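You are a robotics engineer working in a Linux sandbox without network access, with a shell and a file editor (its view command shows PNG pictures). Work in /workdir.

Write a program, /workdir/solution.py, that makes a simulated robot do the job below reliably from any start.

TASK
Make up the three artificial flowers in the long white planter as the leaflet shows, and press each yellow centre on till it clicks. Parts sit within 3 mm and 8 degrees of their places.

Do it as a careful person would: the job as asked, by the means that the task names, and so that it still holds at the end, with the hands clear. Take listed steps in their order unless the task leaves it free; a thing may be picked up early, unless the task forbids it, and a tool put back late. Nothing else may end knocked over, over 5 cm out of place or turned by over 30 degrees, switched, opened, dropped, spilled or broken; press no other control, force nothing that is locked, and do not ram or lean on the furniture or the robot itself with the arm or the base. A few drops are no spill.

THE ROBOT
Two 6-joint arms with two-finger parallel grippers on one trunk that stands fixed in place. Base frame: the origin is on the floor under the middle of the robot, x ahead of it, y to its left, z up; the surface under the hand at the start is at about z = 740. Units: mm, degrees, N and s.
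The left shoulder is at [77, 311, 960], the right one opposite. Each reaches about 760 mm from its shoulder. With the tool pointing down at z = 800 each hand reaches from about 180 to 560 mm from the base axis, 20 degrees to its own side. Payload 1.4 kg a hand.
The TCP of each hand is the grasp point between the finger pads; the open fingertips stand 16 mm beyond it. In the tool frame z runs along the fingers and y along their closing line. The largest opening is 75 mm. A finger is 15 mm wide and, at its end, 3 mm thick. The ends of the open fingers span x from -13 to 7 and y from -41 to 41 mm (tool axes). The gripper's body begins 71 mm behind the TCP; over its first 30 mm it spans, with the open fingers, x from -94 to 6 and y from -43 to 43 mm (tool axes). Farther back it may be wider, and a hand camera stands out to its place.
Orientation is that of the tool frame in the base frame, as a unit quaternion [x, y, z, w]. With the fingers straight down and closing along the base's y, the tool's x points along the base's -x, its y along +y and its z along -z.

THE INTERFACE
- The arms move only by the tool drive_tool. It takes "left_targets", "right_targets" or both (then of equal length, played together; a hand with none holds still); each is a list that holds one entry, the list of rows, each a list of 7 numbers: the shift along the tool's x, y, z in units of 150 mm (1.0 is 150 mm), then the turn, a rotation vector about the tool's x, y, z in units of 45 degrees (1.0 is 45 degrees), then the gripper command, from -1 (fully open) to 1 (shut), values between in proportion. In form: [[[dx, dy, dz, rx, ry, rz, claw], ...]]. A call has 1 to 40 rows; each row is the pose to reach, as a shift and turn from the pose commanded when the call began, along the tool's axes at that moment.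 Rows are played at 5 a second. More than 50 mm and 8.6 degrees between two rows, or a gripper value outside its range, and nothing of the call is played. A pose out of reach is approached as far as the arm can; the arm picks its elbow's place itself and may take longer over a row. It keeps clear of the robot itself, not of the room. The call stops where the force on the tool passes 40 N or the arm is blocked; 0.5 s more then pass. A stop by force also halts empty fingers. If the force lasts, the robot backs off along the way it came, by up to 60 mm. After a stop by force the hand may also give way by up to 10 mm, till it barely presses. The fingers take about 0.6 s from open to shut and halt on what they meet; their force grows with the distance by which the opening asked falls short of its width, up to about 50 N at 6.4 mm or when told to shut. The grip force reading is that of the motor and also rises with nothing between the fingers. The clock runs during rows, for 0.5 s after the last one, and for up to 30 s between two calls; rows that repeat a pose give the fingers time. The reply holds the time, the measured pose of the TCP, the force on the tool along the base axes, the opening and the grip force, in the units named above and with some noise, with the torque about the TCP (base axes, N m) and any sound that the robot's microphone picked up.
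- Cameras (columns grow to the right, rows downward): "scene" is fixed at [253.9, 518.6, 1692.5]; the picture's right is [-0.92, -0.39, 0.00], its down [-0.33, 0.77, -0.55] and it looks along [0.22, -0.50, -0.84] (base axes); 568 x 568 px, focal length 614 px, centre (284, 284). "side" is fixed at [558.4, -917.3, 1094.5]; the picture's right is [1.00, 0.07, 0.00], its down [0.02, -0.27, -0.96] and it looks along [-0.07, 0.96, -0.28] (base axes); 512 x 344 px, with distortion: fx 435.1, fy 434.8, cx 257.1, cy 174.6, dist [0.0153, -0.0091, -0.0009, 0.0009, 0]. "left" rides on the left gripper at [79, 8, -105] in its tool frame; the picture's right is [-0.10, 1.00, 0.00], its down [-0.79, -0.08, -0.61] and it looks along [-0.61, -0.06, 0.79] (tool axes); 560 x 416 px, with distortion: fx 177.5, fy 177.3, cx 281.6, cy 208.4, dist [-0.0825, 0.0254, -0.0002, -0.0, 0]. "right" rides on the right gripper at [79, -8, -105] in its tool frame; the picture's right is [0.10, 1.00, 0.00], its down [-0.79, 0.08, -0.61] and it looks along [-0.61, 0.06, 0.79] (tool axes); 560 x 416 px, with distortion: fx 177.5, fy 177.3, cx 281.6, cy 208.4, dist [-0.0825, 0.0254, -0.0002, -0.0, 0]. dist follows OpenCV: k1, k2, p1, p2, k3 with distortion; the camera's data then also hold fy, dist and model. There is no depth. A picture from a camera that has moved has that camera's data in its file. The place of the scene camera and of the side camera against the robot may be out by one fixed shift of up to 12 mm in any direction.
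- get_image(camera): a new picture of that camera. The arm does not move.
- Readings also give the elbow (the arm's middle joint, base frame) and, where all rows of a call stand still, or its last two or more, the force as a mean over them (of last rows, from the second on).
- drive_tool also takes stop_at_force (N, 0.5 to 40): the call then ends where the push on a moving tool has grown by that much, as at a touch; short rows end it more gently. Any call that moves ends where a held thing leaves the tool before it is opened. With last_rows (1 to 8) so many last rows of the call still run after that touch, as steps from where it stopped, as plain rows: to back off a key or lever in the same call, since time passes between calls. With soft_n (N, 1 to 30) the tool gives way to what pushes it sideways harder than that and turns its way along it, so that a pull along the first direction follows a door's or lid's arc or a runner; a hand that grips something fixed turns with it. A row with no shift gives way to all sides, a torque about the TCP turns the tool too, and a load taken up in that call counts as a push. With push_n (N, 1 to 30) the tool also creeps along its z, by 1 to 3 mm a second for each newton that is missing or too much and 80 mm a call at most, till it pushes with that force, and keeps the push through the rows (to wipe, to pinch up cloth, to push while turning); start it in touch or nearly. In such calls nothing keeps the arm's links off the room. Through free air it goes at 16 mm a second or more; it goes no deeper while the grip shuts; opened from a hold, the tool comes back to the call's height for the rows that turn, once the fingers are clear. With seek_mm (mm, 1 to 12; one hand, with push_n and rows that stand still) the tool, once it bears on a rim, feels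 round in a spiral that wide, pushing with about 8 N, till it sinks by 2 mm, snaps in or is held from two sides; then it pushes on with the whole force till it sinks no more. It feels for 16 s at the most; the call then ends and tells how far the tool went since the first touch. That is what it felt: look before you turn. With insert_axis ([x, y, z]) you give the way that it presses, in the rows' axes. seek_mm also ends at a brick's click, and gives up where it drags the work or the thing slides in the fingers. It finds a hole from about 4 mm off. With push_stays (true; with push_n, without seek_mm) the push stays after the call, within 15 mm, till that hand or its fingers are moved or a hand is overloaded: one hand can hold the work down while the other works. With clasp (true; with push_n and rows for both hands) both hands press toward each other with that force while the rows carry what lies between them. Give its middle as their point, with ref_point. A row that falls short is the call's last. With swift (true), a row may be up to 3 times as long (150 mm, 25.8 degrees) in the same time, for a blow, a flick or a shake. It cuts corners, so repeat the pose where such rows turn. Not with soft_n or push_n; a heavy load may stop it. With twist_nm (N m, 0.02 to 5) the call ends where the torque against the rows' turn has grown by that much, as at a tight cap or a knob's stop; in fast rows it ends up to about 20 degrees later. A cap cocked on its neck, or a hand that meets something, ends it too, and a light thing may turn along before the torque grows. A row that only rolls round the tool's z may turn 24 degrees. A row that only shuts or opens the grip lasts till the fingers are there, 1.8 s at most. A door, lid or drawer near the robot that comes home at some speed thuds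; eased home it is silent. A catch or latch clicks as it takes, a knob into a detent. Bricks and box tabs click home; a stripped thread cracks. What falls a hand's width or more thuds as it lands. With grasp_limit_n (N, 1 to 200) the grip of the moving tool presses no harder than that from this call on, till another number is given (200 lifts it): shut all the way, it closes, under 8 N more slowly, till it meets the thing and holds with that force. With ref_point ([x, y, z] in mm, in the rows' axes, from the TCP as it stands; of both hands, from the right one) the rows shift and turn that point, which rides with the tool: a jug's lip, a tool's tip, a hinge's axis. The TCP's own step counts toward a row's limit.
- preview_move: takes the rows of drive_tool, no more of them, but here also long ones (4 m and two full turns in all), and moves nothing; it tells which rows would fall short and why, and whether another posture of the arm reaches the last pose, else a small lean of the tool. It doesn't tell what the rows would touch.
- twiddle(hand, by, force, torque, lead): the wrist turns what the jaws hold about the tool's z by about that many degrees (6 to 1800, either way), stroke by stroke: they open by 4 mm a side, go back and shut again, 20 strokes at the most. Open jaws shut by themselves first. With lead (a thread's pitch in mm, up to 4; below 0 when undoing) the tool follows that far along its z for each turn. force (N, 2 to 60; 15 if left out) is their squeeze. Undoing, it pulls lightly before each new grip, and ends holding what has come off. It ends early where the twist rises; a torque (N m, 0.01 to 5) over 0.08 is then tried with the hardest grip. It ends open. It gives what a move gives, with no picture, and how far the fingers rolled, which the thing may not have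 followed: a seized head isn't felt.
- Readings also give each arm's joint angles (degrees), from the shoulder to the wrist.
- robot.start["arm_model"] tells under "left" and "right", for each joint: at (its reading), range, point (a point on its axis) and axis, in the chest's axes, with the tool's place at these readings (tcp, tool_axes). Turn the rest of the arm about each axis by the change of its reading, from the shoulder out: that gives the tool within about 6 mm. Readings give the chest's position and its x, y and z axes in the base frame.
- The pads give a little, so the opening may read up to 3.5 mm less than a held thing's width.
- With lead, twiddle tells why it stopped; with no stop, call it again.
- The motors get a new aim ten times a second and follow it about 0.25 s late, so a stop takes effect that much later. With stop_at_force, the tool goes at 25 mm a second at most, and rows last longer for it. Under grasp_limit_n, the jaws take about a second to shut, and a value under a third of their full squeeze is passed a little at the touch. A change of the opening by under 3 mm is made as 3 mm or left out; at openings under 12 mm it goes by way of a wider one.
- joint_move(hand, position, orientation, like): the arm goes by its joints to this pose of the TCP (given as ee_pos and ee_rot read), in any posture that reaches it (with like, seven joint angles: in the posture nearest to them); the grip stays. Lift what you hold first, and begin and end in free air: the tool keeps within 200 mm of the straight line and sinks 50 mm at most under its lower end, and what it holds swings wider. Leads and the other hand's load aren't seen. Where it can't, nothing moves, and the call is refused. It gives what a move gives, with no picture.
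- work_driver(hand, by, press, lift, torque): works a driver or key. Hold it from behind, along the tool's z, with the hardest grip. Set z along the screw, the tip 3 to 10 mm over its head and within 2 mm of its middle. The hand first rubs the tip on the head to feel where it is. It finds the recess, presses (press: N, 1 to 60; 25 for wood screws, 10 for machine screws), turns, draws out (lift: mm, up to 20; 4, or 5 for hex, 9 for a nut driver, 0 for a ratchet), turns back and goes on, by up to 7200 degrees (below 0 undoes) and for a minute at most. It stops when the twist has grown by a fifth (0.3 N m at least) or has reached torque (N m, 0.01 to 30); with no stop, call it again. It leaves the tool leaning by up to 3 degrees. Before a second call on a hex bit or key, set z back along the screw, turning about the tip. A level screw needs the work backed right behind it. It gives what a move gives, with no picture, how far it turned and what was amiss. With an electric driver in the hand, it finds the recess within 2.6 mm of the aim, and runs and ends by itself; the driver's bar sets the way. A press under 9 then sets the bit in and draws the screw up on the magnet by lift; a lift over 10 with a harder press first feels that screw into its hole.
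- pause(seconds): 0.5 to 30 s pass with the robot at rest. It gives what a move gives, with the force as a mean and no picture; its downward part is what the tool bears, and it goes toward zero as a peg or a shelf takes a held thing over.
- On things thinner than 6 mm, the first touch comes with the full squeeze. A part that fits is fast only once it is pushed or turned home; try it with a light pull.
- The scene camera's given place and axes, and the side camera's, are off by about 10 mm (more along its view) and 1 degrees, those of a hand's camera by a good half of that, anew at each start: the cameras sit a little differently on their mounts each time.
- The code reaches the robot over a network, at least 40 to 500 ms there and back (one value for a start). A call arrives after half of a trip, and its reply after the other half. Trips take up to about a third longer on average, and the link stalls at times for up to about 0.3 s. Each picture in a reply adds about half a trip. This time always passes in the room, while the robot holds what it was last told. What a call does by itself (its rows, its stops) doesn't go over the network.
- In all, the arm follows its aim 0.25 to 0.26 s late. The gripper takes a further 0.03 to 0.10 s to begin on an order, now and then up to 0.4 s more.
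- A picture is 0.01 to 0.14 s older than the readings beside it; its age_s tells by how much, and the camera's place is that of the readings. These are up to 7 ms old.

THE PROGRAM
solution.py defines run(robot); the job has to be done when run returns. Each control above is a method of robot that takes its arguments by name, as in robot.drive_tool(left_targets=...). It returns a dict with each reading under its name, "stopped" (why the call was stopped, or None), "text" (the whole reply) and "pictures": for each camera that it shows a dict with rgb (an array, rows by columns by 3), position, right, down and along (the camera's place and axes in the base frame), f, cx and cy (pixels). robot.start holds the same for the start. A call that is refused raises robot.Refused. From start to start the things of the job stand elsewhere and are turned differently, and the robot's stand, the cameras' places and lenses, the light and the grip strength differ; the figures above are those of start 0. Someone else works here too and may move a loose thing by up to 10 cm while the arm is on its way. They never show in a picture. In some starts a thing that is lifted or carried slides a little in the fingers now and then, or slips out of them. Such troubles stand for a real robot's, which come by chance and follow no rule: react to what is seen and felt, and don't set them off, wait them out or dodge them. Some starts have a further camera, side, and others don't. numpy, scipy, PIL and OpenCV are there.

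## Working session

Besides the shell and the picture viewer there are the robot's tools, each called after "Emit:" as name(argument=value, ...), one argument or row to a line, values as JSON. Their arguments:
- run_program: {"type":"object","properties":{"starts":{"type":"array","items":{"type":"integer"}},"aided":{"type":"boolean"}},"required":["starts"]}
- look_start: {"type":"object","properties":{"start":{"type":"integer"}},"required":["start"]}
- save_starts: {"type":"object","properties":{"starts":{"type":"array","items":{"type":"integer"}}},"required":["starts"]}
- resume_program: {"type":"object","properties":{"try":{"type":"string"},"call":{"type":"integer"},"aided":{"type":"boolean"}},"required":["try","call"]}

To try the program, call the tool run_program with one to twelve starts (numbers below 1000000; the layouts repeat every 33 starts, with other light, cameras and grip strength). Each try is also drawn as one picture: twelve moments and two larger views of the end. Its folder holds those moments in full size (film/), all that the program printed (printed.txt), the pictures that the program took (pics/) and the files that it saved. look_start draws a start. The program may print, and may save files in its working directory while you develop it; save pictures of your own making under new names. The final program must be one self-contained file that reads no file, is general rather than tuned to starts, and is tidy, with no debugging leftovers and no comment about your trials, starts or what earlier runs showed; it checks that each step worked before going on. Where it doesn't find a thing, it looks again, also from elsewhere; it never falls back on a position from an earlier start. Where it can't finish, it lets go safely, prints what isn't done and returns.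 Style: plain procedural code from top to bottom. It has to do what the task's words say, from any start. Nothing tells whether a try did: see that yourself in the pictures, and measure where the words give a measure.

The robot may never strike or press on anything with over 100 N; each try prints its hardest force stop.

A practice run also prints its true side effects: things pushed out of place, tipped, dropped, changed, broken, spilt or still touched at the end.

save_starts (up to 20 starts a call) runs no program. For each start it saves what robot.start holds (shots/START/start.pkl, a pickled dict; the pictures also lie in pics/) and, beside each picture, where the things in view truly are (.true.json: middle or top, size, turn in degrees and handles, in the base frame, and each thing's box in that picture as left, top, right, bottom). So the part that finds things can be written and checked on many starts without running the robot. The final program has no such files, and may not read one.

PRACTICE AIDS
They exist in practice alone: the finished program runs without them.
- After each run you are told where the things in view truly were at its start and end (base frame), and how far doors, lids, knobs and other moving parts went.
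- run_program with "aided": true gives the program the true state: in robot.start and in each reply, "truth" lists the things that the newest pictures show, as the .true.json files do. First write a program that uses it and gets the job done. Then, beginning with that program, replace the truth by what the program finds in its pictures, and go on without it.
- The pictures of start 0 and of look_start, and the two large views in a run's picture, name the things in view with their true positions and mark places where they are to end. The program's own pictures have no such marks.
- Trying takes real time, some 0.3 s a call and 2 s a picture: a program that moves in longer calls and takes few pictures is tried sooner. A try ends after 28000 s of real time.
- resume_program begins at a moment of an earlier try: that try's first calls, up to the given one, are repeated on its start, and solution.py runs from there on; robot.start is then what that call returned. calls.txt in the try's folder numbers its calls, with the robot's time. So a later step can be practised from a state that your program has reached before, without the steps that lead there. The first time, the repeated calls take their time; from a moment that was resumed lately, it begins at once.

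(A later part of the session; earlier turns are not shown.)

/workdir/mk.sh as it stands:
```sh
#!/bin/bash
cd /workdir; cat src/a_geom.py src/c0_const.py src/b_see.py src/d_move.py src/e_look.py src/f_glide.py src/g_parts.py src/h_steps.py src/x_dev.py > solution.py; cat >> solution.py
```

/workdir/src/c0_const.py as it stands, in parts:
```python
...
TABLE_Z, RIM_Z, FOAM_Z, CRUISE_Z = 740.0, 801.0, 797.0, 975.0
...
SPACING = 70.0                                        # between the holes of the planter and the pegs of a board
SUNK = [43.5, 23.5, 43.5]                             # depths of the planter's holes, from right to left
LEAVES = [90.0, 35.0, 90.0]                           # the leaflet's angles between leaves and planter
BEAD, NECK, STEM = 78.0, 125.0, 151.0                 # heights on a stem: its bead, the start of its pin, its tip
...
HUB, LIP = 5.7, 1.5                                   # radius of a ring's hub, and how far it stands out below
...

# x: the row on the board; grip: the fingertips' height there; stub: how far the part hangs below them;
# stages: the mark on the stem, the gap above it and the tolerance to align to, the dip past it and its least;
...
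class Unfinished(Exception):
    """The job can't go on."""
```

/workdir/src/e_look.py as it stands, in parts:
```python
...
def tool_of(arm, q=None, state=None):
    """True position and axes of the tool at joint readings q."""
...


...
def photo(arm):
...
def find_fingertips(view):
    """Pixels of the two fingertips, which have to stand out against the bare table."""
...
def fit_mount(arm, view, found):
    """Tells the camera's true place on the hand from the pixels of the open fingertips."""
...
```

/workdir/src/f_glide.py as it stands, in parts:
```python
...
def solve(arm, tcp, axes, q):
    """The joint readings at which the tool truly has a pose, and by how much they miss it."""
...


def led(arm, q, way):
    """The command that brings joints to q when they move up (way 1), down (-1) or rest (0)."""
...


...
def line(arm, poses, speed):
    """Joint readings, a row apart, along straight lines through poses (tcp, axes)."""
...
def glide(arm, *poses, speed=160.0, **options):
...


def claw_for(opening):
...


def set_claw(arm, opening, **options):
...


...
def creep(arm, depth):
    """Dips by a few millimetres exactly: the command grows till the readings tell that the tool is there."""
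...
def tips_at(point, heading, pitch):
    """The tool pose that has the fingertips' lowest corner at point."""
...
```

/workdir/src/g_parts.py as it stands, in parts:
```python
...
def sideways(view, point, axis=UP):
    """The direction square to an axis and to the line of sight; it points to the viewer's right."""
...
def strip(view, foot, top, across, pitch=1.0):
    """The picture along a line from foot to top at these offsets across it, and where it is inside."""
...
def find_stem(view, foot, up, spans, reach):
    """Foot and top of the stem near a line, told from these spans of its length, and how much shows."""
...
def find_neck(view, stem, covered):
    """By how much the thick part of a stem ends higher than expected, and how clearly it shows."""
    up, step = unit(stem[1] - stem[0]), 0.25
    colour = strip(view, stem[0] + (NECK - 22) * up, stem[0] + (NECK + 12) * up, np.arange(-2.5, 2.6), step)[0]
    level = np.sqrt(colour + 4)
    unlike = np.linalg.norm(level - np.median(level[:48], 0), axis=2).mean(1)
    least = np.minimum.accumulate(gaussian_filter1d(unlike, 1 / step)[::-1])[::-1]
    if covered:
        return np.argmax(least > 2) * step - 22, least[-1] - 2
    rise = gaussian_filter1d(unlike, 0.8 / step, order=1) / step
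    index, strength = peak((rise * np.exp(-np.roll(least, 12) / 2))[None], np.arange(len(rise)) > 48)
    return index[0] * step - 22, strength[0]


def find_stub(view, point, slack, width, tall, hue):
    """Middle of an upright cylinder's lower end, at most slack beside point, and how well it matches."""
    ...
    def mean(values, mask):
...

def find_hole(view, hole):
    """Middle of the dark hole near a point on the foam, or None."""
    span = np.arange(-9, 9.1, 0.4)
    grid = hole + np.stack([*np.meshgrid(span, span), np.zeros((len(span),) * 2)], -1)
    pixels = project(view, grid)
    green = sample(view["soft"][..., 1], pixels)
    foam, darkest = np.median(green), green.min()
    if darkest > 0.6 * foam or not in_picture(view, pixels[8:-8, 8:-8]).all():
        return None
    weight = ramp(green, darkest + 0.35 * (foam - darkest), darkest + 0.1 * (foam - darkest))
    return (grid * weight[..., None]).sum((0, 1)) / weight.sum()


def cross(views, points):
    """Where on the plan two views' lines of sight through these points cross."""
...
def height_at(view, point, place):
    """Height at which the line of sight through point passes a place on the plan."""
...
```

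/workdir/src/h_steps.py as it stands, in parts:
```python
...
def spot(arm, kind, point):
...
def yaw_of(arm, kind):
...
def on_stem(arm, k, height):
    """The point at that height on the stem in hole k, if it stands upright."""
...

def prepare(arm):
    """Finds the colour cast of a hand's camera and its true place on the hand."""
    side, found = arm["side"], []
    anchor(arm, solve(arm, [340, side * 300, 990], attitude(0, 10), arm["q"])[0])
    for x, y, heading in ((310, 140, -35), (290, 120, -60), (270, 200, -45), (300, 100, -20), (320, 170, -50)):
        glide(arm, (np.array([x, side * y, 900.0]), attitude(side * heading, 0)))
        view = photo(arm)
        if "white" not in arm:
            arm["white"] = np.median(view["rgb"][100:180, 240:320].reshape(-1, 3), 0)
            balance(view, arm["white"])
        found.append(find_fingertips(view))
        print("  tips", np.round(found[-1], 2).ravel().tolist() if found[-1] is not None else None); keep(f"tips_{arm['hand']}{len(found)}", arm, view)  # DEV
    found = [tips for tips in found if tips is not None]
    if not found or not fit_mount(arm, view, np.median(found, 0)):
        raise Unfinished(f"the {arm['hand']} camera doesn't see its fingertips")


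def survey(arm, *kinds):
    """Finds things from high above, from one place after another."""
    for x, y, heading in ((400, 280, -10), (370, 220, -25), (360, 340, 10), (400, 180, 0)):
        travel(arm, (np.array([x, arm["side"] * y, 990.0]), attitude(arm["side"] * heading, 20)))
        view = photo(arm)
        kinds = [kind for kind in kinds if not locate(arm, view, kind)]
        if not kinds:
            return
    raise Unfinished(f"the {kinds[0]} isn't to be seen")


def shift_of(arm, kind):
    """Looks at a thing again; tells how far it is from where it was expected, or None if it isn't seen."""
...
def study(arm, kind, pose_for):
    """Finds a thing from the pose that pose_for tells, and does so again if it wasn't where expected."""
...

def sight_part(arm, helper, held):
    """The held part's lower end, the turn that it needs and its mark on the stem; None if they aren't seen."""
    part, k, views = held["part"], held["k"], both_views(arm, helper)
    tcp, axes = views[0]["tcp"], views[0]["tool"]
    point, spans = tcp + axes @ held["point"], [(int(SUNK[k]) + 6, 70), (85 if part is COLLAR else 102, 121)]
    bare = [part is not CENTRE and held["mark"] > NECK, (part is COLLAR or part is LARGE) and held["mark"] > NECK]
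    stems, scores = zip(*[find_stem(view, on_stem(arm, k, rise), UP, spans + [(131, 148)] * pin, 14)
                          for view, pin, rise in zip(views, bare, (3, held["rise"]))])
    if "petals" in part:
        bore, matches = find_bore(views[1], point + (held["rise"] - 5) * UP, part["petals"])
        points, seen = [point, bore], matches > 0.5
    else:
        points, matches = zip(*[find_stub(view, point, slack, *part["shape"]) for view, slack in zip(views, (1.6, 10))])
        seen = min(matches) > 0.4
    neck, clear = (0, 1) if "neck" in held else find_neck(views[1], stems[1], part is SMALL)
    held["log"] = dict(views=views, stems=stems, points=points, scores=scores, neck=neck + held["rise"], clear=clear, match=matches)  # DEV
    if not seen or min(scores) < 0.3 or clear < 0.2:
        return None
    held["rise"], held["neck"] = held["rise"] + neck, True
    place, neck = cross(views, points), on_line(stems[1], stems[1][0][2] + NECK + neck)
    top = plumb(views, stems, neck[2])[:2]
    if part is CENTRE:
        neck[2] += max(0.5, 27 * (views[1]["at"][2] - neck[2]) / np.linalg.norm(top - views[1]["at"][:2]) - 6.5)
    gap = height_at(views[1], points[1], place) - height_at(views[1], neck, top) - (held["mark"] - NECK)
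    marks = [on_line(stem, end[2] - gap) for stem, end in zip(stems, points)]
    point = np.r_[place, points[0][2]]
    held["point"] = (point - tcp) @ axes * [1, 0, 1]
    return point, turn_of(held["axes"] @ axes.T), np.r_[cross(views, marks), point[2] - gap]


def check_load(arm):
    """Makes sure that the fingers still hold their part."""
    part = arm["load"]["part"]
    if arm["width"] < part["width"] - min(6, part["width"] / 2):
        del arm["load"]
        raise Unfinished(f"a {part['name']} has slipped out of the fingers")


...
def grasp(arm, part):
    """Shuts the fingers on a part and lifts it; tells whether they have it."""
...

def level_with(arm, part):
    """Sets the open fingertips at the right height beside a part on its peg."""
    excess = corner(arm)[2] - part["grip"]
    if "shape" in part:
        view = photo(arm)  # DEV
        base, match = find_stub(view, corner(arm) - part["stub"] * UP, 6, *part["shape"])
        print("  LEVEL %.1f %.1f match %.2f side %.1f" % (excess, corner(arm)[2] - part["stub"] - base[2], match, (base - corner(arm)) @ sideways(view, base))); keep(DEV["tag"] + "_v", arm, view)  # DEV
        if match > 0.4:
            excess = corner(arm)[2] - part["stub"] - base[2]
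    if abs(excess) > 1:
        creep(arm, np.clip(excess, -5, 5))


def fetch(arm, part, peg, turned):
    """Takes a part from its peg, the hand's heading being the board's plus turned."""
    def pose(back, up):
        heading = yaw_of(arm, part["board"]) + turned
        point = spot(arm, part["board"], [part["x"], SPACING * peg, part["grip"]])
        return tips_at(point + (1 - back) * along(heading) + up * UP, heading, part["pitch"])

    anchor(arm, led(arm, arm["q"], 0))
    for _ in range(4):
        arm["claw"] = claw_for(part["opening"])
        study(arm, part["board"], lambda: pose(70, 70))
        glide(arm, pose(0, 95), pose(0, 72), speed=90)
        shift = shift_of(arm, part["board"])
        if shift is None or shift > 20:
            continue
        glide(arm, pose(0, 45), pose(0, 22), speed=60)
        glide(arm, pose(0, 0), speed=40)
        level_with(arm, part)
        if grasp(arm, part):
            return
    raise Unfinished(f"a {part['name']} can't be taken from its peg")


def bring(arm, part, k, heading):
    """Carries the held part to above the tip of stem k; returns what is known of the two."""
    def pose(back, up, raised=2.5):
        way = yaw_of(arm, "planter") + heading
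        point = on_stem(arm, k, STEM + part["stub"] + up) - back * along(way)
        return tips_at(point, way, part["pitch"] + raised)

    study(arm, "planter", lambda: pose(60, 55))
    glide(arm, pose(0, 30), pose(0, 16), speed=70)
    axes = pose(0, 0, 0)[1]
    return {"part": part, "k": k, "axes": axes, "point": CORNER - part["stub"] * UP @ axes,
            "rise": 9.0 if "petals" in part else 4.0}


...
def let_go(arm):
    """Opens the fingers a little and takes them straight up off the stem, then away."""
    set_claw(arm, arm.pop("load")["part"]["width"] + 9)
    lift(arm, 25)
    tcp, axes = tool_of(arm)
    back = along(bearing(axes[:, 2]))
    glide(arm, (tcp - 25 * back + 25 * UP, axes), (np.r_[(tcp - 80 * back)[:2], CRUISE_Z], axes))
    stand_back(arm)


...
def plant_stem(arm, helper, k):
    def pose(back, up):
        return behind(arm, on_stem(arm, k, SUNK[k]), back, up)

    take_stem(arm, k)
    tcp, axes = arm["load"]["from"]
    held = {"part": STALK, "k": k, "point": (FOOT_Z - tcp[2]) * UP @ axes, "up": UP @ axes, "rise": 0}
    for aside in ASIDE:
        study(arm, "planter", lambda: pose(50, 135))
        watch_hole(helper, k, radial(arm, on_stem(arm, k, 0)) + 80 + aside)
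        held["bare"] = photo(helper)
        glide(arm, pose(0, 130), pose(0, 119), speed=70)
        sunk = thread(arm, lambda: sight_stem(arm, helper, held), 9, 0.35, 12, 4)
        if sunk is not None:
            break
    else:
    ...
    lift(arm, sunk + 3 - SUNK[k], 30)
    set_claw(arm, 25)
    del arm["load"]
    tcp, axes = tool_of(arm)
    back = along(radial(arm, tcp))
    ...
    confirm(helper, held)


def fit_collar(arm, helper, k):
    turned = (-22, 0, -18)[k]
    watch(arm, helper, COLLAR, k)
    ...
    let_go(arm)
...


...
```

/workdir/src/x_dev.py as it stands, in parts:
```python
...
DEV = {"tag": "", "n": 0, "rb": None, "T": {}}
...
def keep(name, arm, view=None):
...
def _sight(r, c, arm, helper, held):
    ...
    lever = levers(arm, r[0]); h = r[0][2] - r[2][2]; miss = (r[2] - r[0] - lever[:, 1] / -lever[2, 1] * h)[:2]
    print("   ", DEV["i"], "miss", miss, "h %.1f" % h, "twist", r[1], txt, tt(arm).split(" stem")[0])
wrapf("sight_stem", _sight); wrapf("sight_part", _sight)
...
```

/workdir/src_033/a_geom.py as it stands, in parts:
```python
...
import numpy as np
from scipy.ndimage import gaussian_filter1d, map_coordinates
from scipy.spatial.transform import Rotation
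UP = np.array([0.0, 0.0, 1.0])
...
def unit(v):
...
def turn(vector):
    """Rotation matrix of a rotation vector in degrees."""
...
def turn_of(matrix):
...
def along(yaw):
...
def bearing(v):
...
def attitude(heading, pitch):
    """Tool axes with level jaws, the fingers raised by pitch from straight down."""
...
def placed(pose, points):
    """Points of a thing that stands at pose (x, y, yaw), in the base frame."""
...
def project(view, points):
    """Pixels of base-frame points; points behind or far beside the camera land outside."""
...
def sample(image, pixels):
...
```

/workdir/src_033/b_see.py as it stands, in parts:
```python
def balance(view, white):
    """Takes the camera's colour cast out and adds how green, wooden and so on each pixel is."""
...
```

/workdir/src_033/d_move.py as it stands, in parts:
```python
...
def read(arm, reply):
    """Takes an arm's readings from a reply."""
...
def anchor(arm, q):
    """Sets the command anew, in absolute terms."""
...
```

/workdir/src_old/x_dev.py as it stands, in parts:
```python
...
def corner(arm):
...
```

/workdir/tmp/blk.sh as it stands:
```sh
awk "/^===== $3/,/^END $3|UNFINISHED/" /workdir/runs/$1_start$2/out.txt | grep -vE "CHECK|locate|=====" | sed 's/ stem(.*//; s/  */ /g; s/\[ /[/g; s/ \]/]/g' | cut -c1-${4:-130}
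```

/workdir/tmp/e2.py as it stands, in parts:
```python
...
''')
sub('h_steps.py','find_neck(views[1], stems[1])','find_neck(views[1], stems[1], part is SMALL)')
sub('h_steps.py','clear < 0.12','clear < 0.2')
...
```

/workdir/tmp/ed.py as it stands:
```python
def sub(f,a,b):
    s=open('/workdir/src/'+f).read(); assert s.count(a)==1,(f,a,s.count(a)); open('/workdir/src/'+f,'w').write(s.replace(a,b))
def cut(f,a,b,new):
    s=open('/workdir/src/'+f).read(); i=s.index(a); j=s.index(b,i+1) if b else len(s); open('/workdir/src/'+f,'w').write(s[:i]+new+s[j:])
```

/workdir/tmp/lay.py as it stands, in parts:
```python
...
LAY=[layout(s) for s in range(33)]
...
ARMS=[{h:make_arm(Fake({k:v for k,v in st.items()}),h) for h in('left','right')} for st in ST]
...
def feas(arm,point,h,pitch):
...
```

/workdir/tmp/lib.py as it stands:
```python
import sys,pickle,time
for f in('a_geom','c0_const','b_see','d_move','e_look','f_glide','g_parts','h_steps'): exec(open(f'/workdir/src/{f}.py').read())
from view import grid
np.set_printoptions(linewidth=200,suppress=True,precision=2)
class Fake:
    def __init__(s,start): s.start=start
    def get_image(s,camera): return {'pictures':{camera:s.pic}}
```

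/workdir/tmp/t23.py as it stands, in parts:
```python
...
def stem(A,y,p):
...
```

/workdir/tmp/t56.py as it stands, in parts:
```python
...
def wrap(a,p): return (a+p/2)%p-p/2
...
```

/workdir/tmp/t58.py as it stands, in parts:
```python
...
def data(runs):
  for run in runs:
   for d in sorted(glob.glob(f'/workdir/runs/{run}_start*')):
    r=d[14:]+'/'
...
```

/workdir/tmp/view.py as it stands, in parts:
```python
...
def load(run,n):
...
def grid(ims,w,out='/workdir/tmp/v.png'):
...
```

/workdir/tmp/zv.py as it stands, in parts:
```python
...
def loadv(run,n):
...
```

View /workdir/tmp/v.png

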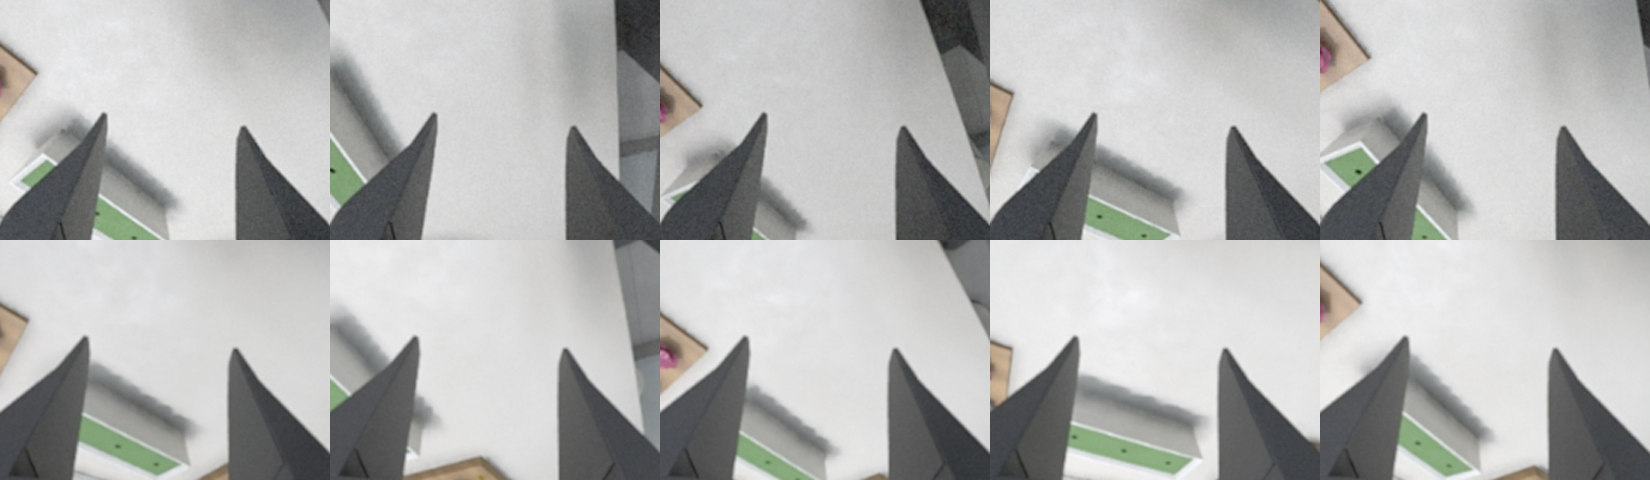

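```bash
cd /workdir/tmp; cat > t71.py <<'E'
from zv import *
ims=[]
for s in (132,136,141,142):
  for h in ('left','right'):
    V=[loadv(f'035_start{s}/',f'tips_{h}{i}') for i in (1,2,3,4,5)]
    v=dict(V[0],soft=np.max([x['soft'] for x in V],0))
    print(s,h,find_fingertips(v).ravel(),np.median([find_fingertips(x) for x in V],0).ravel())
    ims.append((255*(v['soft']/255.)**.6).astype('u1')[120:416,120:440,::-1].copy())
grid(ims,4)
E
python t71.py
```

```text
132 left [227.04 189.54 331.27 180.44] [227.02 189.58 331.34 180.44]
132 right [222.74 187.2  321.56 193.76] [222.74 187.2  321.58 193.81]
136 left [230.96 191.39 332.7  183.07] [230.92 191.39 332.8  183.04]
136 right [226.84 183.75 326.31 191.73] [226.76 183.76 326.29 191.73]
141 left [234.34 196.59 332.93 188.76] [234.34 196.57 332.92 188.75]
141 right [239.3  194.92 331.63 203.6 ] [235.91 195.28 331.64 203.63]
142 left [233.74 190.46 333.77 183.77] [233.74 190.48 333.77 183.75]
142 right [234.78 181.1  330.4  190.27] [234.78 181.12 330.43 190.28]
```

View /workdir/tmp/v.png

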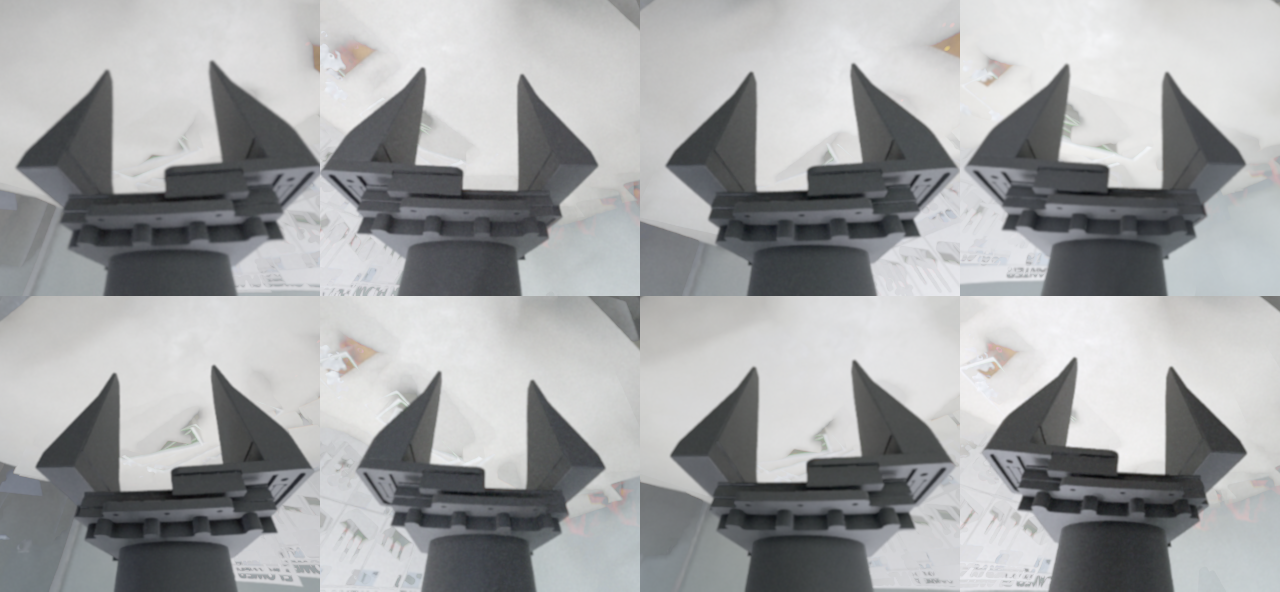

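```bash
cd /workdir/tmp; cp -r ../src ../src_035; cat > e1.py <<'E'
from ed import *
cut('h_steps.py','def prepare(arm):','def survey(','''def prepare(arm):
    """Finds the colour cast of a hand's camera and its true place on the hand."""
    side, views = arm["side"], []
    anchor(arm, solve(arm, [340, side * 300, 990], attitude(0, 10), arm["q"])[0])
    for x, y, heading in ((310, 140, -35), (290, 120, -60), (270, 200, -45), (300, 100, -20), (320, 170, -50)):
        glide(arm, (np.array([x, side * y, 900.0]), attitude(side * heading, 0)))
        views.append(photo(arm))
    arm["white"] = np.median(views[0]["rgb"][100:180, 240:320].reshape(-1, 3), 0)
    brightest = dict(views[-1], soft=np.max([view["soft"] for view in views], 0))
    balance(brightest, arm["white"])
    tips = find_fingertips(brightest)
    print("  tips", tips); keep(f"tips_{arm['hand']}", arm, dict(brightest, rgb=brightest["soft"]))  # DEV
    if tips is None or not fit_mount(arm, brightest, tips):
        raise Unfinished(f"the {arm['hand']} camera doesn't see its fingertips")


''')
E
python e1.py; ls -d ../runs/03[0-4]* | tr '\n' ' '; bash blk.sh 034 137 S2 | head -20; cat t55.py | head -30
```

```text
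../runs/030_start1 ../runs/030_start12 ../runs/030_start2 ../runs/030_start20 ../runs/030_start27 ../runs/030_start31 ../runs/030_start5 ../runs/030_start9 ../runs/031_start1 ../runs/031_start12 ../runs/031_start2 ../runs/031_start20 ../runs/031_start27 ../runs/031_start9 ../runs/032_start100 ../runs/032_start102 ../runs/032_start105 ../runs/032_start109 ../runs/032_start112 ../runs/032_start116 ../runs/032_start119 ../runs/032_start124 ../runs/033_start109 ../runs/033_start124 ../runs/033_start14 ../runs/033_start2 ../runs/033_start31 ../runs/033_start9 ../runs/034_start132 ../runs/034_start134 ../runs/034_start136 ../runs/034_start137 ../runs/034_start139 ../runs/034_start140 ../runs/034_start141 ../runs/034_start142  claw 0 37.4 (498 -311 757 y90 t0)
 lift 25.0 [2.8 0.1 25.8] w 37.4 (501 -310 783 y89 t1)
 1 NOT SEEN stems 0.54 0.66 match 0.84 neck -13.0 -0.29 side -0.7 2.5 (533 14 928 y158 t3)
 dip -6.0 [0.4 -0.3 5.9] (533 15 934 y158 t3)
 2 NOT SEEN stems 0.53 0.64 match 0.79 neck 0.0 0.04 (533 15 934 y158 t3)
 dip -6.0 [0.3 0.6 5.5] (533 15 939 y158 t4)
 3 NOT SEEN stems 0.48 0.63 match 0.8 neck -13.0 -0.05 (533 15 939 y158 t4)
 dip -6.0 [0.3 -0.3 2.6] (533 15 942 y158 t4)
 4 NOT SEEN stems 0.41 0.64 match 0.74 neck -13.0 -0.07 (533 15 942 y158 t4)
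 aligned None
 THREAD S2 None sights 4
 lift 35.0 [0.3 -0.3 29.7] w 37.4 (534 15 971 y158 t3)
 NOTE watch again S2 7
 5 NOT SEEN stems 0.52 0.68 match 0.83 neck -13.0 -0.31 (532 15 926 y158 t2)
 dip -6.0 [0.1 0.3 1.4] (532 15 927 y158 t2)
 6 NOT SEEN stems 0.54 0.66 match 0.83 neck -0.8 0.07 (532 15 927 y158 t2)
 dip -6.0 [0.5 -0.4 5.7] (532 15 932 y158 t3)
 7 NOT SEEN stems 0.50 0.65 match 0.85 neck -13.0 -0.39 (532 15 932 y158 t3)
 dip -6.0 [0.1 0.5 5.4] (533 15 938 y158 t3)
 8 NOT SEEN stems 0.49 0.64 match 0.82 neck -13.0 -0.02 (533 15 938 y158 t3)
from zv import *
ims=[]
for n in sys.argv[2:]:
    r,tag,i=n.split(':'); r+='/'; d='/workdir/runs/'+r
    arm=pickle.load(open(d+f'/{tag}_a{i}.pkl','rb')); k=int(tag[1])
    for c in 'aw':
        v=loadv(r,f'{tag}_{c}{i}'); p=on_stem(arm,k,115)
        im=front(v,p,(45,65),.3,1.0); im=(255*(im/255.)**.6).astype('u1'); cv2.putText(im,r[-4:]+tag+i,(5,15),0,.5,(0,255,255),1); cv2.drawMarker(im,(150,int(55/.3)),(0,0,255),0,8); ims.append(im)
grid(ims,int(sys.argv[1]))
```

```bash
cd /workdir/tmp; cat > t72.py <<'E'
from zv import *
from scipy.ndimage import minimum_filter1d
import matplotlib; matplotlib.use('Agg'); import matplotlib.pyplot as plt
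def prof(view, stem):
    up, step = unit(stem[1] - stem[0]), 0.25
    colour = strip(view, stem[0] + (NECK - 22) * up, stem[0] + (NECK + 12) * up, np.arange(-2.5, 2.6), step)[0]
    level = np.sqrt(colour + 4)
    unlike = np.linalg.norm(level - np.median(level[:48], 0), axis=2).mean(1)
    return gaussian_filter1d(unlike, 1 / step)
fig,ax=plt.subplots(3,1,figsize=(12,10))
for run in ('030','031','032','033','034'):
  for d in sorted(glob.glob(f'/workdir/runs/{run}_start*')):
    r=d[14:]+'/'
    for tag in ('S0','S1','S2'):
        try: a=pickle.load(open(d+f'/{tag}_a1.pkl','rb')); w=loadv(r,f'{tag}_w1')
        except Exception: continue
        k=int(tag[1]); spans=[(int(SUNK[k]) + 6, 70), (102, 121)]
        st,sc=find_stem(w,on_stem(a,k,9),UP,spans,14)
        u=prof(w,st); least=np.minimum.accumulate(u[::-1])[::-1]; old=np.argmax(least>2)*.25-22
        ah=np.lib.stride_tricks.sliding_window_view(u,20).min(1); new=np.argmax(ah>2)*.25-22
        ax[k].plot(np.arange(len(u))*.25-22-new,u,lw=.6)
        if abs(new-old)>.1 or ah.max()<3.2: print(r,tag,'old %.1f %.2f new %.1f %.2f'%(old+9,least[-1]-2,new+9,ah.max()-2))
for a in ax: a.grid()
plt.tight_layout(); plt.savefig('v.png',dpi=90)
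E
python t72.py
```

```text
Traceback (most recent call last):
  File "/workdir/tmp/t72.py", line 3, in <module>
    import matplotlib; matplotlib.use('Agg'); import matplotlib.pyplot as plt
    ^^^^^^^^^^^^^^^^^
ModuleNotFoundError: No module named 'matplotlib'
```

View /workdir/tmp/v.png

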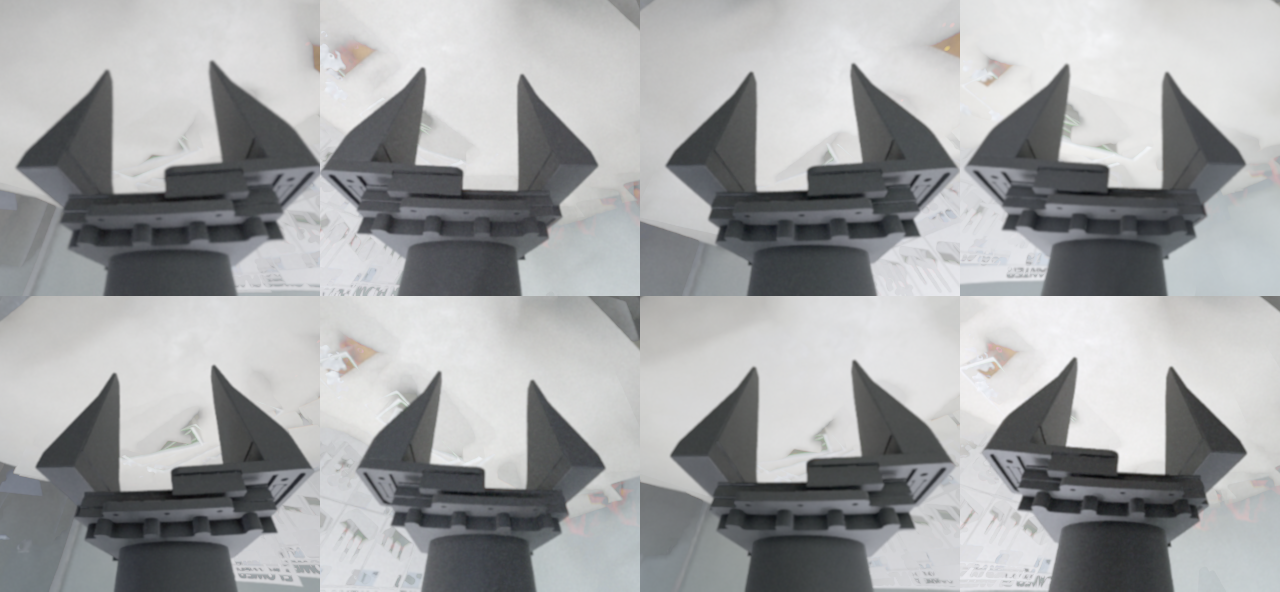

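```bash
cd /workdir/tmp; python - <<'E'
s=open('t72.py').read()
s=s.replace("import matplotlib; matplotlib.use('Agg'); import matplotlib.pyplot as plt\n","")
s=s.replace("fig,ax=plt.subplots(3,1,figsize=(12,10))","IM=np.full((750,1000,3),255,'u1')")
s=s.replace("ax[k].plot(np.arange(len(u))*.25-22-new,u,lw=.6)","cv2.polylines(IM,[np.c_[500+20*(np.arange(len(u))*.25-22-new),250*(k+1)-25*u].astype('i4')],False,tuple(int(x) for x in np.random.randint(0,200,3)),1)")
s=s[:s.index("for a in ax")]+"for k in range(3): cv2.line(IM,(0,250*(k+1)-50),(1000,250*(k+1)-50),(0,0,255),1)\ncv2.imwrite('v.png',IM)\n"
open('t72.py','w').write(s)
E
python t72.py
```

```text
030_start27/ S0 old 13.5 3.94 new 13.5 1.06
034_start137/ S2 old -13.0 -0.27 new 0.0 8.29
```

View /workdir/tmp/v.png

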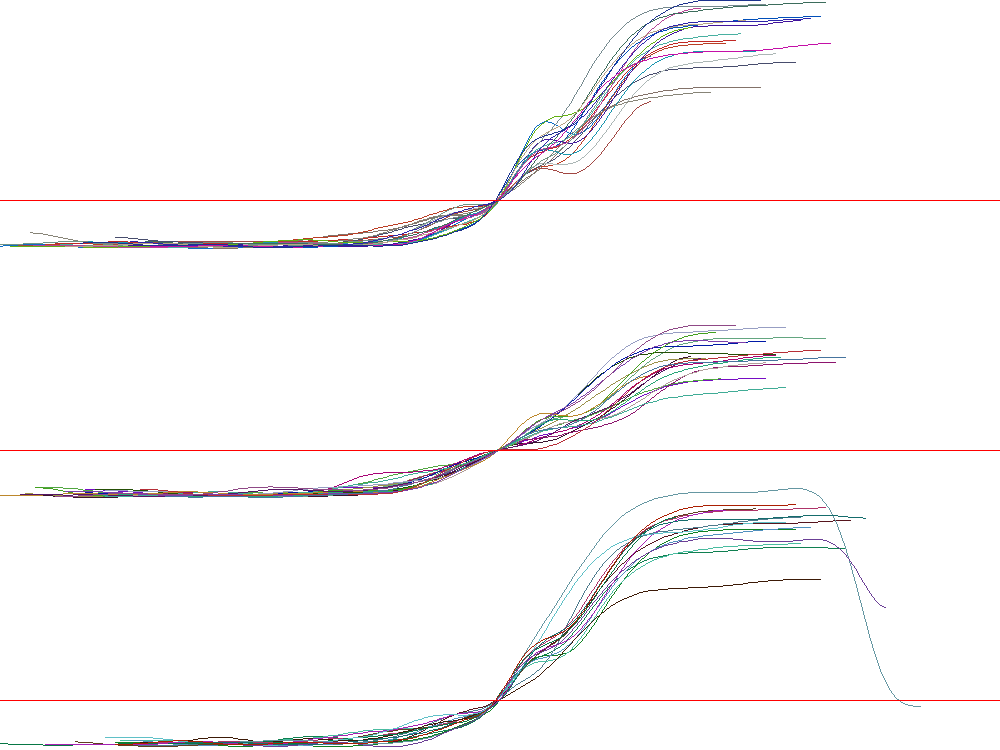

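```bash
cd /workdir/tmp; cat > e2.py <<'E'
from ed import *
cut('g_parts.py','    least = np.minimum.accumulate','    rise = gaussian','''    smooth = gaussian_filter1d(unlike, 1 / step)
    if covered:
        least = minimum_filter1d(smooth, 15, origin=-7, mode="nearest")
        return np.argmax(least > 2) * step - 22, least.max() - 2
    least = np.minimum.accumulate(smooth[::-1])[::-1]
''')
sub('a_geom.py','import gaussian_filter1d, map_coordinates','import gaussian_filter1d, map_coordinates, minimum_filter1d')
sub('h_steps.py','"rise": 9.0 if','"rise": 8.0 if')
E
python e2.py; python -c "
from scipy.ndimage import minimum_filter1d
import numpy as np
print(minimum_filter1d(np.arange(20),15,origin=-7,mode='nearest'))"
cat > t73.py <<'E'
from lay import *
for k in range(3):
  for turned in (-22,0,22):
    out=[]
    for s in range(33):
        arm=ARMS[s]['left']; L=LAY[s]; m=[]
        h=L['stem board'][2]+turned; p=placed(L['stem board'],[-10,70*(k-1),769.5])
        for back,up in ((70,70),(0,95),(0,0)):
            q,e=feas(arm,p-back*along(h)+up*UP,h,55); m.append((e,np.min(np.abs(arm['limits']-q[:,None])),q[4]))
        h=L['planter'][2]+LEAVES[k]+turned; p=placed(L['planter'],[70*(1-k),0,FOAM_Z-SUNK[k]])
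        for back,up in ((60,215),(0,175),(0,95)):
            q,e=feas(arm,p-back*along(h)+up*UP,h,57.5); m.append((e,np.min(np.abs(arm['limits']-q[:,None])),q[4]))
        out.append(m)
    out=np.array(out); print(k,turned,'miss',out[...,0].max(0).round(1),'margin',out[...,1].min(0).round(0),'q5',out[...,2].min(0).round(0),out[...,2].max(0).round(0))
print(arm['limits'].T)
E
python t73.py
```

```text
[ 0  1  2  3  4  5  6  7  8  9 10 11 12 13 14 15 16 17 18 19]
0 -22 miss [0. 0. 0. 0. 0. 0.] margin [37. 44. 44. 56. 43. 55.] q5 [40. 46. 46. 88. 89. 89.] [101.  99.  99. 122. 119. 119.]
0 0 miss [ 0.   0.   0.  18.2 21.5  9.4] margin [27. 45. 40.  0.  0.  4.] q5 [ 59.  65.  65. 114. 112. 112.] [126. 121. 121. 140. 137. 137.]
0 22 miss [ 0.   0.   0.  95.8 84.2 66.2] margin [27. 40. 40.  0.  0.  1.] q5 [ 88.  88.  88. 135. 132. 132.] [141. 138. 138. 148. 147. 146.]
1 -22 miss [ 0.   0.   0.  29.9 16.1  0.9] margin [33. 39. 39.  8. 11. 10.] q5 [38. 41. 41. 34. 36. 36.] [93. 92. 92. 55. 58. 58.]
1 0 miss [0. 0. 0. 0. 0. 0.] margin [33. 52. 47. 44. 48. 48.] q5 [53. 58. 58. 46. 50. 50.] [120. 115. 115.  79.  80.  80.]
1 22 miss [0. 0. 0. 0. 0. 0.] margin [29. 44. 44. 66. 69. 69.] q5 [78. 80. 80. 68. 71. 71.] [139. 134. 134. 106. 104. 104.]
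2 -22 miss [0. 0. 0. 0. 0. 0.] margin [33. 37. 37. 60. 68. 62.] q5 [36. 39. 39. 73. 75. 75.] [ 83.  84.  84. 113. 110. 110.]
2 0 miss [0. 0. 0. 0. 0. 0.] margin [30. 48. 44. 43. 47. 47.] q5 [ 48.  53.  53. 100.  98.  98.] [112. 108. 108. 135. 131. 131.]
2 22 miss [0. 0. 0. 0. 0. 0.] margin [36. 49. 49.  2. 28. 33.] q5 [ 70.  74.  74. 125. 121. 121.] [134. 129. 129. 147. 145. 145.]
[[-148.  -88.    2.  -88.    2. -118.]
 [ 173.  118.  175.   88.  178.  118.]]
```

```bash
cd /workdir/tmp; cat > e3.py <<'E'
from ed import *
cut('c0_const.py','# x: the row on the board','ASIDE = ','''# x: the row on the board; grip: the fingertips' height there, ahead: how far they reach past the part's middle;
# stub: how far the part hangs below them; opening, width and free: the jaws before, while and after they hold it;
# stages: the mark on the stem, the gap above it and the tolerance to align to, the dip past it and its least;
# seat: the heights on the stem and the half width within which the fitted part shows, and its least area there
STALK = {"name": "stem", "board": "stem board", "x": 60.0, "grip": 848.0, "pitch": 55,
         "opening": 37.5, "width": 5.6, "free": 25, "squeeze": 200, "seat": (90, 150, 12, 100)}
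COLLAR = {"name": "leaf collar", "board": "stem board", "x": -10.0, "grip": 769.5, "ahead": 2.0, "stub": 7.5,
          "pitch": 55, "opening": 30, "width": 12.5, "free": 21.5, "squeeze": 25, "seat": (75, 110, 40, 100),
          "stages": [(STEM - 13, 24, 0.8, 2, -6), (NECK, 10, 0.45, 12, 5)], "shape": (13.0, 3.5, "leafy")}
CENTRE = {"name": "centre", "board": "stem board", "x": -78.0, "grip": 769.5, "ahead": 2.0, "stub": 7.5,
          "pitch": 55, "opening": 30, "width": 10.9, "free": 16, "squeeze": 200, "seat": (146, 166, 10, 30),
          "stages": [(STEM, 10, 0.35, 10, 3.5)], "shape": (12.0, 5.0, "golden")}
LARGE = {"name": "large ring", "board": "ring board", "x": 40.0, "grip": 753.0, "ahead": 1.0, "stub": 5.0,
         "pitch": 45, "opening": 66, "width": 55.4, "free": 64.4, "squeeze": 25, "seat": (122, 145, 30, 200),
         "stages": [(STEM, 13, 0.45, 13, 5)], "heading": 127, "pink": -1, "onto": 23.0, "petals": 7}
SMALL = {"name": "small ring", "board": "ring board", "x": -45.0, "grip": 754.0, "ahead": 1.0, "stub": 6.0,
         "pitch": 45, "opening": 52, "width": 37.6, "free": 52, "squeeze": 25, "seat": (145, 168, 20, 50),
         "stages": [(STEM, 13, 0.45, 10, 5)], "heading": 120, "pink": 1, "onto": 10.0, "petals": 6}

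''')
cut('h_steps.py','def level_with','def bring','''def level_with(arm, part):
    """Sets the open fingertips at the right height beside a part on its peg."""
    excess = corner(arm)[2] - part["grip"]
    if "shape" in part:
        view = photo(arm)
        base, match = find_stub(view, corner(arm) - part["stub"] * UP, 6, *part["shape"])
        seen = corner(arm)[2] - part["stub"] - base[2]
        print("  LEVEL %.1f %.1f match %.2f side %.1f" % (excess, seen, match, (base - corner(arm)) @ sideways(view, base))); keep(DEV["tag"] + "_v", arm, view)  # DEV
        if match > 1.6 and abs(seen - excess) < 6:
            excess = seen
    if abs(excess) > 1:
        creep(arm, np.clip(excess, -5, 5))


def fetch(arm, part, peg, turned):
    """Takes a part from its peg, the hand's heading being the board's plus turned."""
    def pose(back, up):
        heading = yaw_of(arm, part["board"]) + turned
        point = spot(arm, part["board"], [part["x"], SPACING * peg, part["grip"]])
        return tips_at(point + (part["ahead"] + further - back) * along(heading) + up * UP, heading, part["pitch"])

    anchor(arm, led(arm, arm["q"], 0))
    for further in (0, -3, 3, 0):
        arm["claw"] = claw_for(part["opening"])
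        study(arm, part["board"], lambda: pose(70, 70))
        glide(arm, pose(0, 95), pose(0, 72), speed=90)
        shift = shift_of(arm, part["board"])
        if shift is None or shift > 20:
            continue
        glide(arm, pose(0, 45), pose(0, 22), speed=60)
        glide(arm, pose(0, 0), speed=40)
        level_with(arm, part)
        if grasp(arm, part):
            return
    raise Unfinished(f"a {part['name']} can't be taken from its peg")


''')
sub('h_steps.py','set_claw(arm, arm.pop("load")["part"]["width"] + 9)','set_claw(arm, arm.pop("load")["part"]["free"])')
sub('h_steps.py','''    set_claw(arm, 25)
    del arm["load"]
''','''    set_claw(arm, arm.pop("load")["part"]["free"])
''')
sub('h_steps.py','turned = (-22, 0, -18)[k]','turned = (-22, 22, -22)[k]')
sub('g_parts.py','def find_hole(','''def find_petals(view, bore, petals):
    """The bearing of a ring's petals, told from the clefts between them on the near side of its bore."""
    angles = np.radians(bearing(view["at"] - bore) + np.linspace(-360, 360, 61) / petals)
    radius, angle = np.meshgrid(np.arange(7, 10, 0.3), angles, indexing="ij")
    points = bore + np.stack([radius * np.cos(angle), radius * np.sin(angle), LIP + (radius - HUB) / 2], -1)
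    grey = np.log(sample(view["rgb"].mean(2), project(view, points)) + 4)
    return np.degrees(np.angle((grey * np.hanning(61) * np.exp(1j * petals * angle)).mean())) / petals


def find_hole(''')
sub('h_steps.py','''def sight_part(''','''def turn_for_petals(arm, held, view, bore):
    """The turn of the hand that makes up for a ring that is clearly seen to have rolled in the fingers."""
    period = 360 / held["part"]["petals"]
    error = find_petals(view, bore, held["part"]["petals"]) - yaw_of(arm, "planter")
    held["rolls"].append(error + turn_of(held["axes"] @ tool_of(arm)[1].T)[2])
    roll = np.angle(np.exp(2j * np.pi * np.array(held["rolls"]) / period).mean()) * period / 2 / np.pi
    DEV["roll"] = " roll %.1f %.1f" % (wrap(held["rolls"][-1], period), roll)  # DEV
    return wrap(-roll * max(1 - (5 / roll) ** 2, 0) - 8, period) + 8 if roll else 0.0


def sight_part(''')
sub('h_steps.py','''    return point, turn_of(held["axes"] @ axes.T), np.r_[cross(views, marks), point[2] - gap]''',
'''    spin = turn_for_petals(arm, held, views[1], np.r_[place, height_at(views[1], bore, place)]) if "petals" in part else 0
    return point, turn_of(turn(spin * UP) @ held["axes"] @ axes.T), np.r_[cross(views, marks), point[2] - gap]''')
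sub('h_steps.py','''"rise": 8.0 if "petals" in part else 4.0}''','''"rise": 8.0 if "petals" in part else 4.0, "rolls": []}''')
sub('x_dev.py','''"twist", r[1], txt,''','''"twist", r[1], txt + DEV.pop("roll", ""),''')
E
python e3.py; grep -n "bores.pkl" *.py | head; sed -n 1,20p t59.py 2>/dev/null; sed -n 1,20p t60.py
```

```text
t25.py:14:pickle.dump(D,open('bores.pkl','wb'))
t26.py:2:D=pickle.load(open('bores.pkl','rb')); step=.4; span=np.arange(-30,30.01,step)
t28.py:2:D=pickle.load(open('bores.pkl','rb')); step=.4; span=np.arange(-30,30.01,step)
t31.py:13:pickle.dump(D,open('bores.pkl','wb')); print(len(D))
t32.py:2:D=pickle.load(open('bores.pkl','rb')); step=.4; span=np.arange(-30,30.01,step)
t38.py:9:    old=[x for x in D if x[0]==run[:3]+run[9:]+n][0] if (D:=globals().get('D') or pickle.load(open('bores.pkl','rb'))) else 0
t59.py:6:pickle.dump(D,open('/tmp/bores.pkl','wb')); print(len(D))
t60.py:2:D=pickle.load(open('/tmp/bores.pkl','rb')); ims=[]
t61.py:2:D=pickle.load(open('/tmp/bores.pkl','rb'))
from t58 import *
D=[]
for n,i,a,w,c,e,p in data(sys.argv[1:]):
    b,m=find_bore(w,c-2*UP,p)
    if m>0.55: D.append((n,i,{k:w[k] for k in ('f','c','dist','at','axes')}|{'soft':w['soft'].astype('f2'),'rgb':w['rgb'].astype('u1')},b,e+a['state'][20],p,wrap(e,360/p)))
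pickle.dump(D,open('/tmp/bores.pkl','wb')); print(len(D))
from zv import *
D=pickle.load(open('/tmp/bores.pkl','rb')); ims=[]
for p in (7,6):
  L=[d for d in D if d[5]==p]
  for n,i,w,b,yaw,p,e in L[::len(L)//9][:9]:
    r,t=np.meshgrid(np.arange(0,32,.16),np.arange(-110,110,.5),indexing='ij'); face=bearing(w['at']-b)
    h=np.where(r<HUB,0,LIP+(r-HUB)*(0.33 if p==7 else .8))
    P=b+np.stack([r*np.cos(np.radians(face+t)),r*np.sin(np.radians(face+t)),h],-1); px=project(w,P).astype('f4')
    im=cv2.remap(w['rgb'],px[...,0],px[...,1],cv2.INTER_CUBIC)[::-1,:,::-1].copy()
    for k in range(p):
        x=int((wrap(yaw+k*360/p-face)+110)*2); cv2.line(im,(x,0),(x,12),(0,0,255),1)
    cv2.putText(im,n,(5,190),0,.5,(0,255,255),1); ims.append(im)
grid(ims,3)
```

```bash
cd /workdir/tmp; cat > e4.py <<'E'
from ed import *
cut('h_steps.py','def turn_for_petals','def sight_part','''def allow_for_roll(arm, held, view, bore):
    """Notes the spin of the hand that makes up for a ring that is clearly seen to have rolled in the fingers."""
    petals, spin = held["part"]["petals"], held.get("spin", 8.0)
    error = find_petals(view, bore, petals) - yaw_of(arm, "planter") + turn_of(held["axes"] @ tool_of(arm)[1].T)[2]
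    held["phase"] = held.get("phase", 0) + np.exp(1j * petals * np.radians(error))
    roll = np.degrees(np.angle(held["phase"])) / petals
    held["spin"] = spin + wrap(roll * (25 / max(roll ** 2, 25) - 1) - spin, 360 / petals)
    DEV["roll"] = " roll %.1f %.1f spin %.1f" % (wrap(error, 360 / petals), roll, held["spin"])  # DEV


''')
cut('h_steps.py','    spin = turn_for_petals','def check_load','''    if "petals" in part:
        allow_for_roll(arm, held, views[1], bore)
    twist = turn_of(turn(held.get("spin", 0) * UP) @ held["axes"] @ axes.T)
    return point, twist, np.r_[cross(views, marks), point[2] - gap]


''')
sub('h_steps.py',', "rolls": []}','}')
E
python e4.py; cat > t74.py <<'E'
from zv import *
R={}
for run in ('032','034'):
  for d in sorted(glob.glob(f'/workdir/runs/{run}_start*')):
    r=d[14:]+'/'
    for f in sorted(glob.glob(d+'/*_y.pkl')):
        tag=f.split('/')[-1][:2]; k=int(tag[1]); v=loadv(r,tag+'_y'); rise={'s':0,'L':8,'S':8}.get(tag[0],4)
        sc=find_stem(v,on_stem(v,k,rise),UP,[(int(SUNK[k])+6,70),(102,121)],14)[1]
        R.setdefault(tag,[]).append((round(sc,2),r[4:]))
for t in R: print(t,sorted(R[t])[:3],np.median([x[0] for x in R[t]]))
E
python t74.py
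```

```text
C0 [(np.float64(0.89), 'start102/'), (np.float64(0.91), 'start116/'), (np.float64(0.91), 'start137/')] 0.93
C1 [(np.float64(0.92), 'start137/'), (np.float64(0.93), 'start139/'), (np.float64(0.94), 'start124/')] 0.965
C2 [(np.float64(0.82), 'start136/'), (np.float64(0.85), 'start102/'), (np.float64(0.85), 'start105/')] 0.89
L0 [(np.float64(0.86), 'start124/'), (np.float32(0.9), 'start102/'), (np.float64(0.9), 'start141/')] 0.92
L1 [(np.float64(0.88), 'start134/'), (np.float64(0.88), 'start137/'), (np.float64(0.89), 'start119/')] 0.91
L2 [(np.float64(0.73), 'start137/'), (np.float64(0.81), 'start141/'), (np.float64(0.84), 'start140/')] 0.89
S0 [(np.float32(0.86), 'start116/'), (np.float64(0.88), 'start105/'), (np.float32(0.9), 'start102/')] 0.91
S1 [(np.float64(0.88), 'start141/'), (np.float64(0.89), 'start124/'), (np.float64(0.9), 'start105/')] 0.9150000131130218
S2 [(np.float64(0.78), 'start141/'), (np.float64(0.85), 'start142/'), (np.float64(0.87), 'start105/')] 0.895
Y0 [(np.float64(0.9), 'start124/'), (np.float64(0.92), 'start105/'), (np.float64(0.93), 'start116/')] 0.945
Y1 [(np.float64(0.94), 'start124/'), (np.float64(0.95), 'start116/'), (np.float64(0.96), 'start105/')] 0.97
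Y2 [(np.float64(0.07), 'start136/'), (np.float64(0.9), 'start105/'), (np.float64(0.9), 'start116/')] 0.93
s0 [(np.float64(0.93), 'start124/'), (np.float64(0.94), 'start132/'), (np.float64(0.94), 'start136/')] 0.96
s1 [(np.float64(0.91), 'start124/'), (np.float64(0.94), 'start139/'), (np.float64(0.95), 'start105/')] 0.96
s2 [(np.float64(0.9), 'start139/'), (np.float64(0.91), 'start124/'), (np.float64(0.92), 'start132/')] 0.93
```

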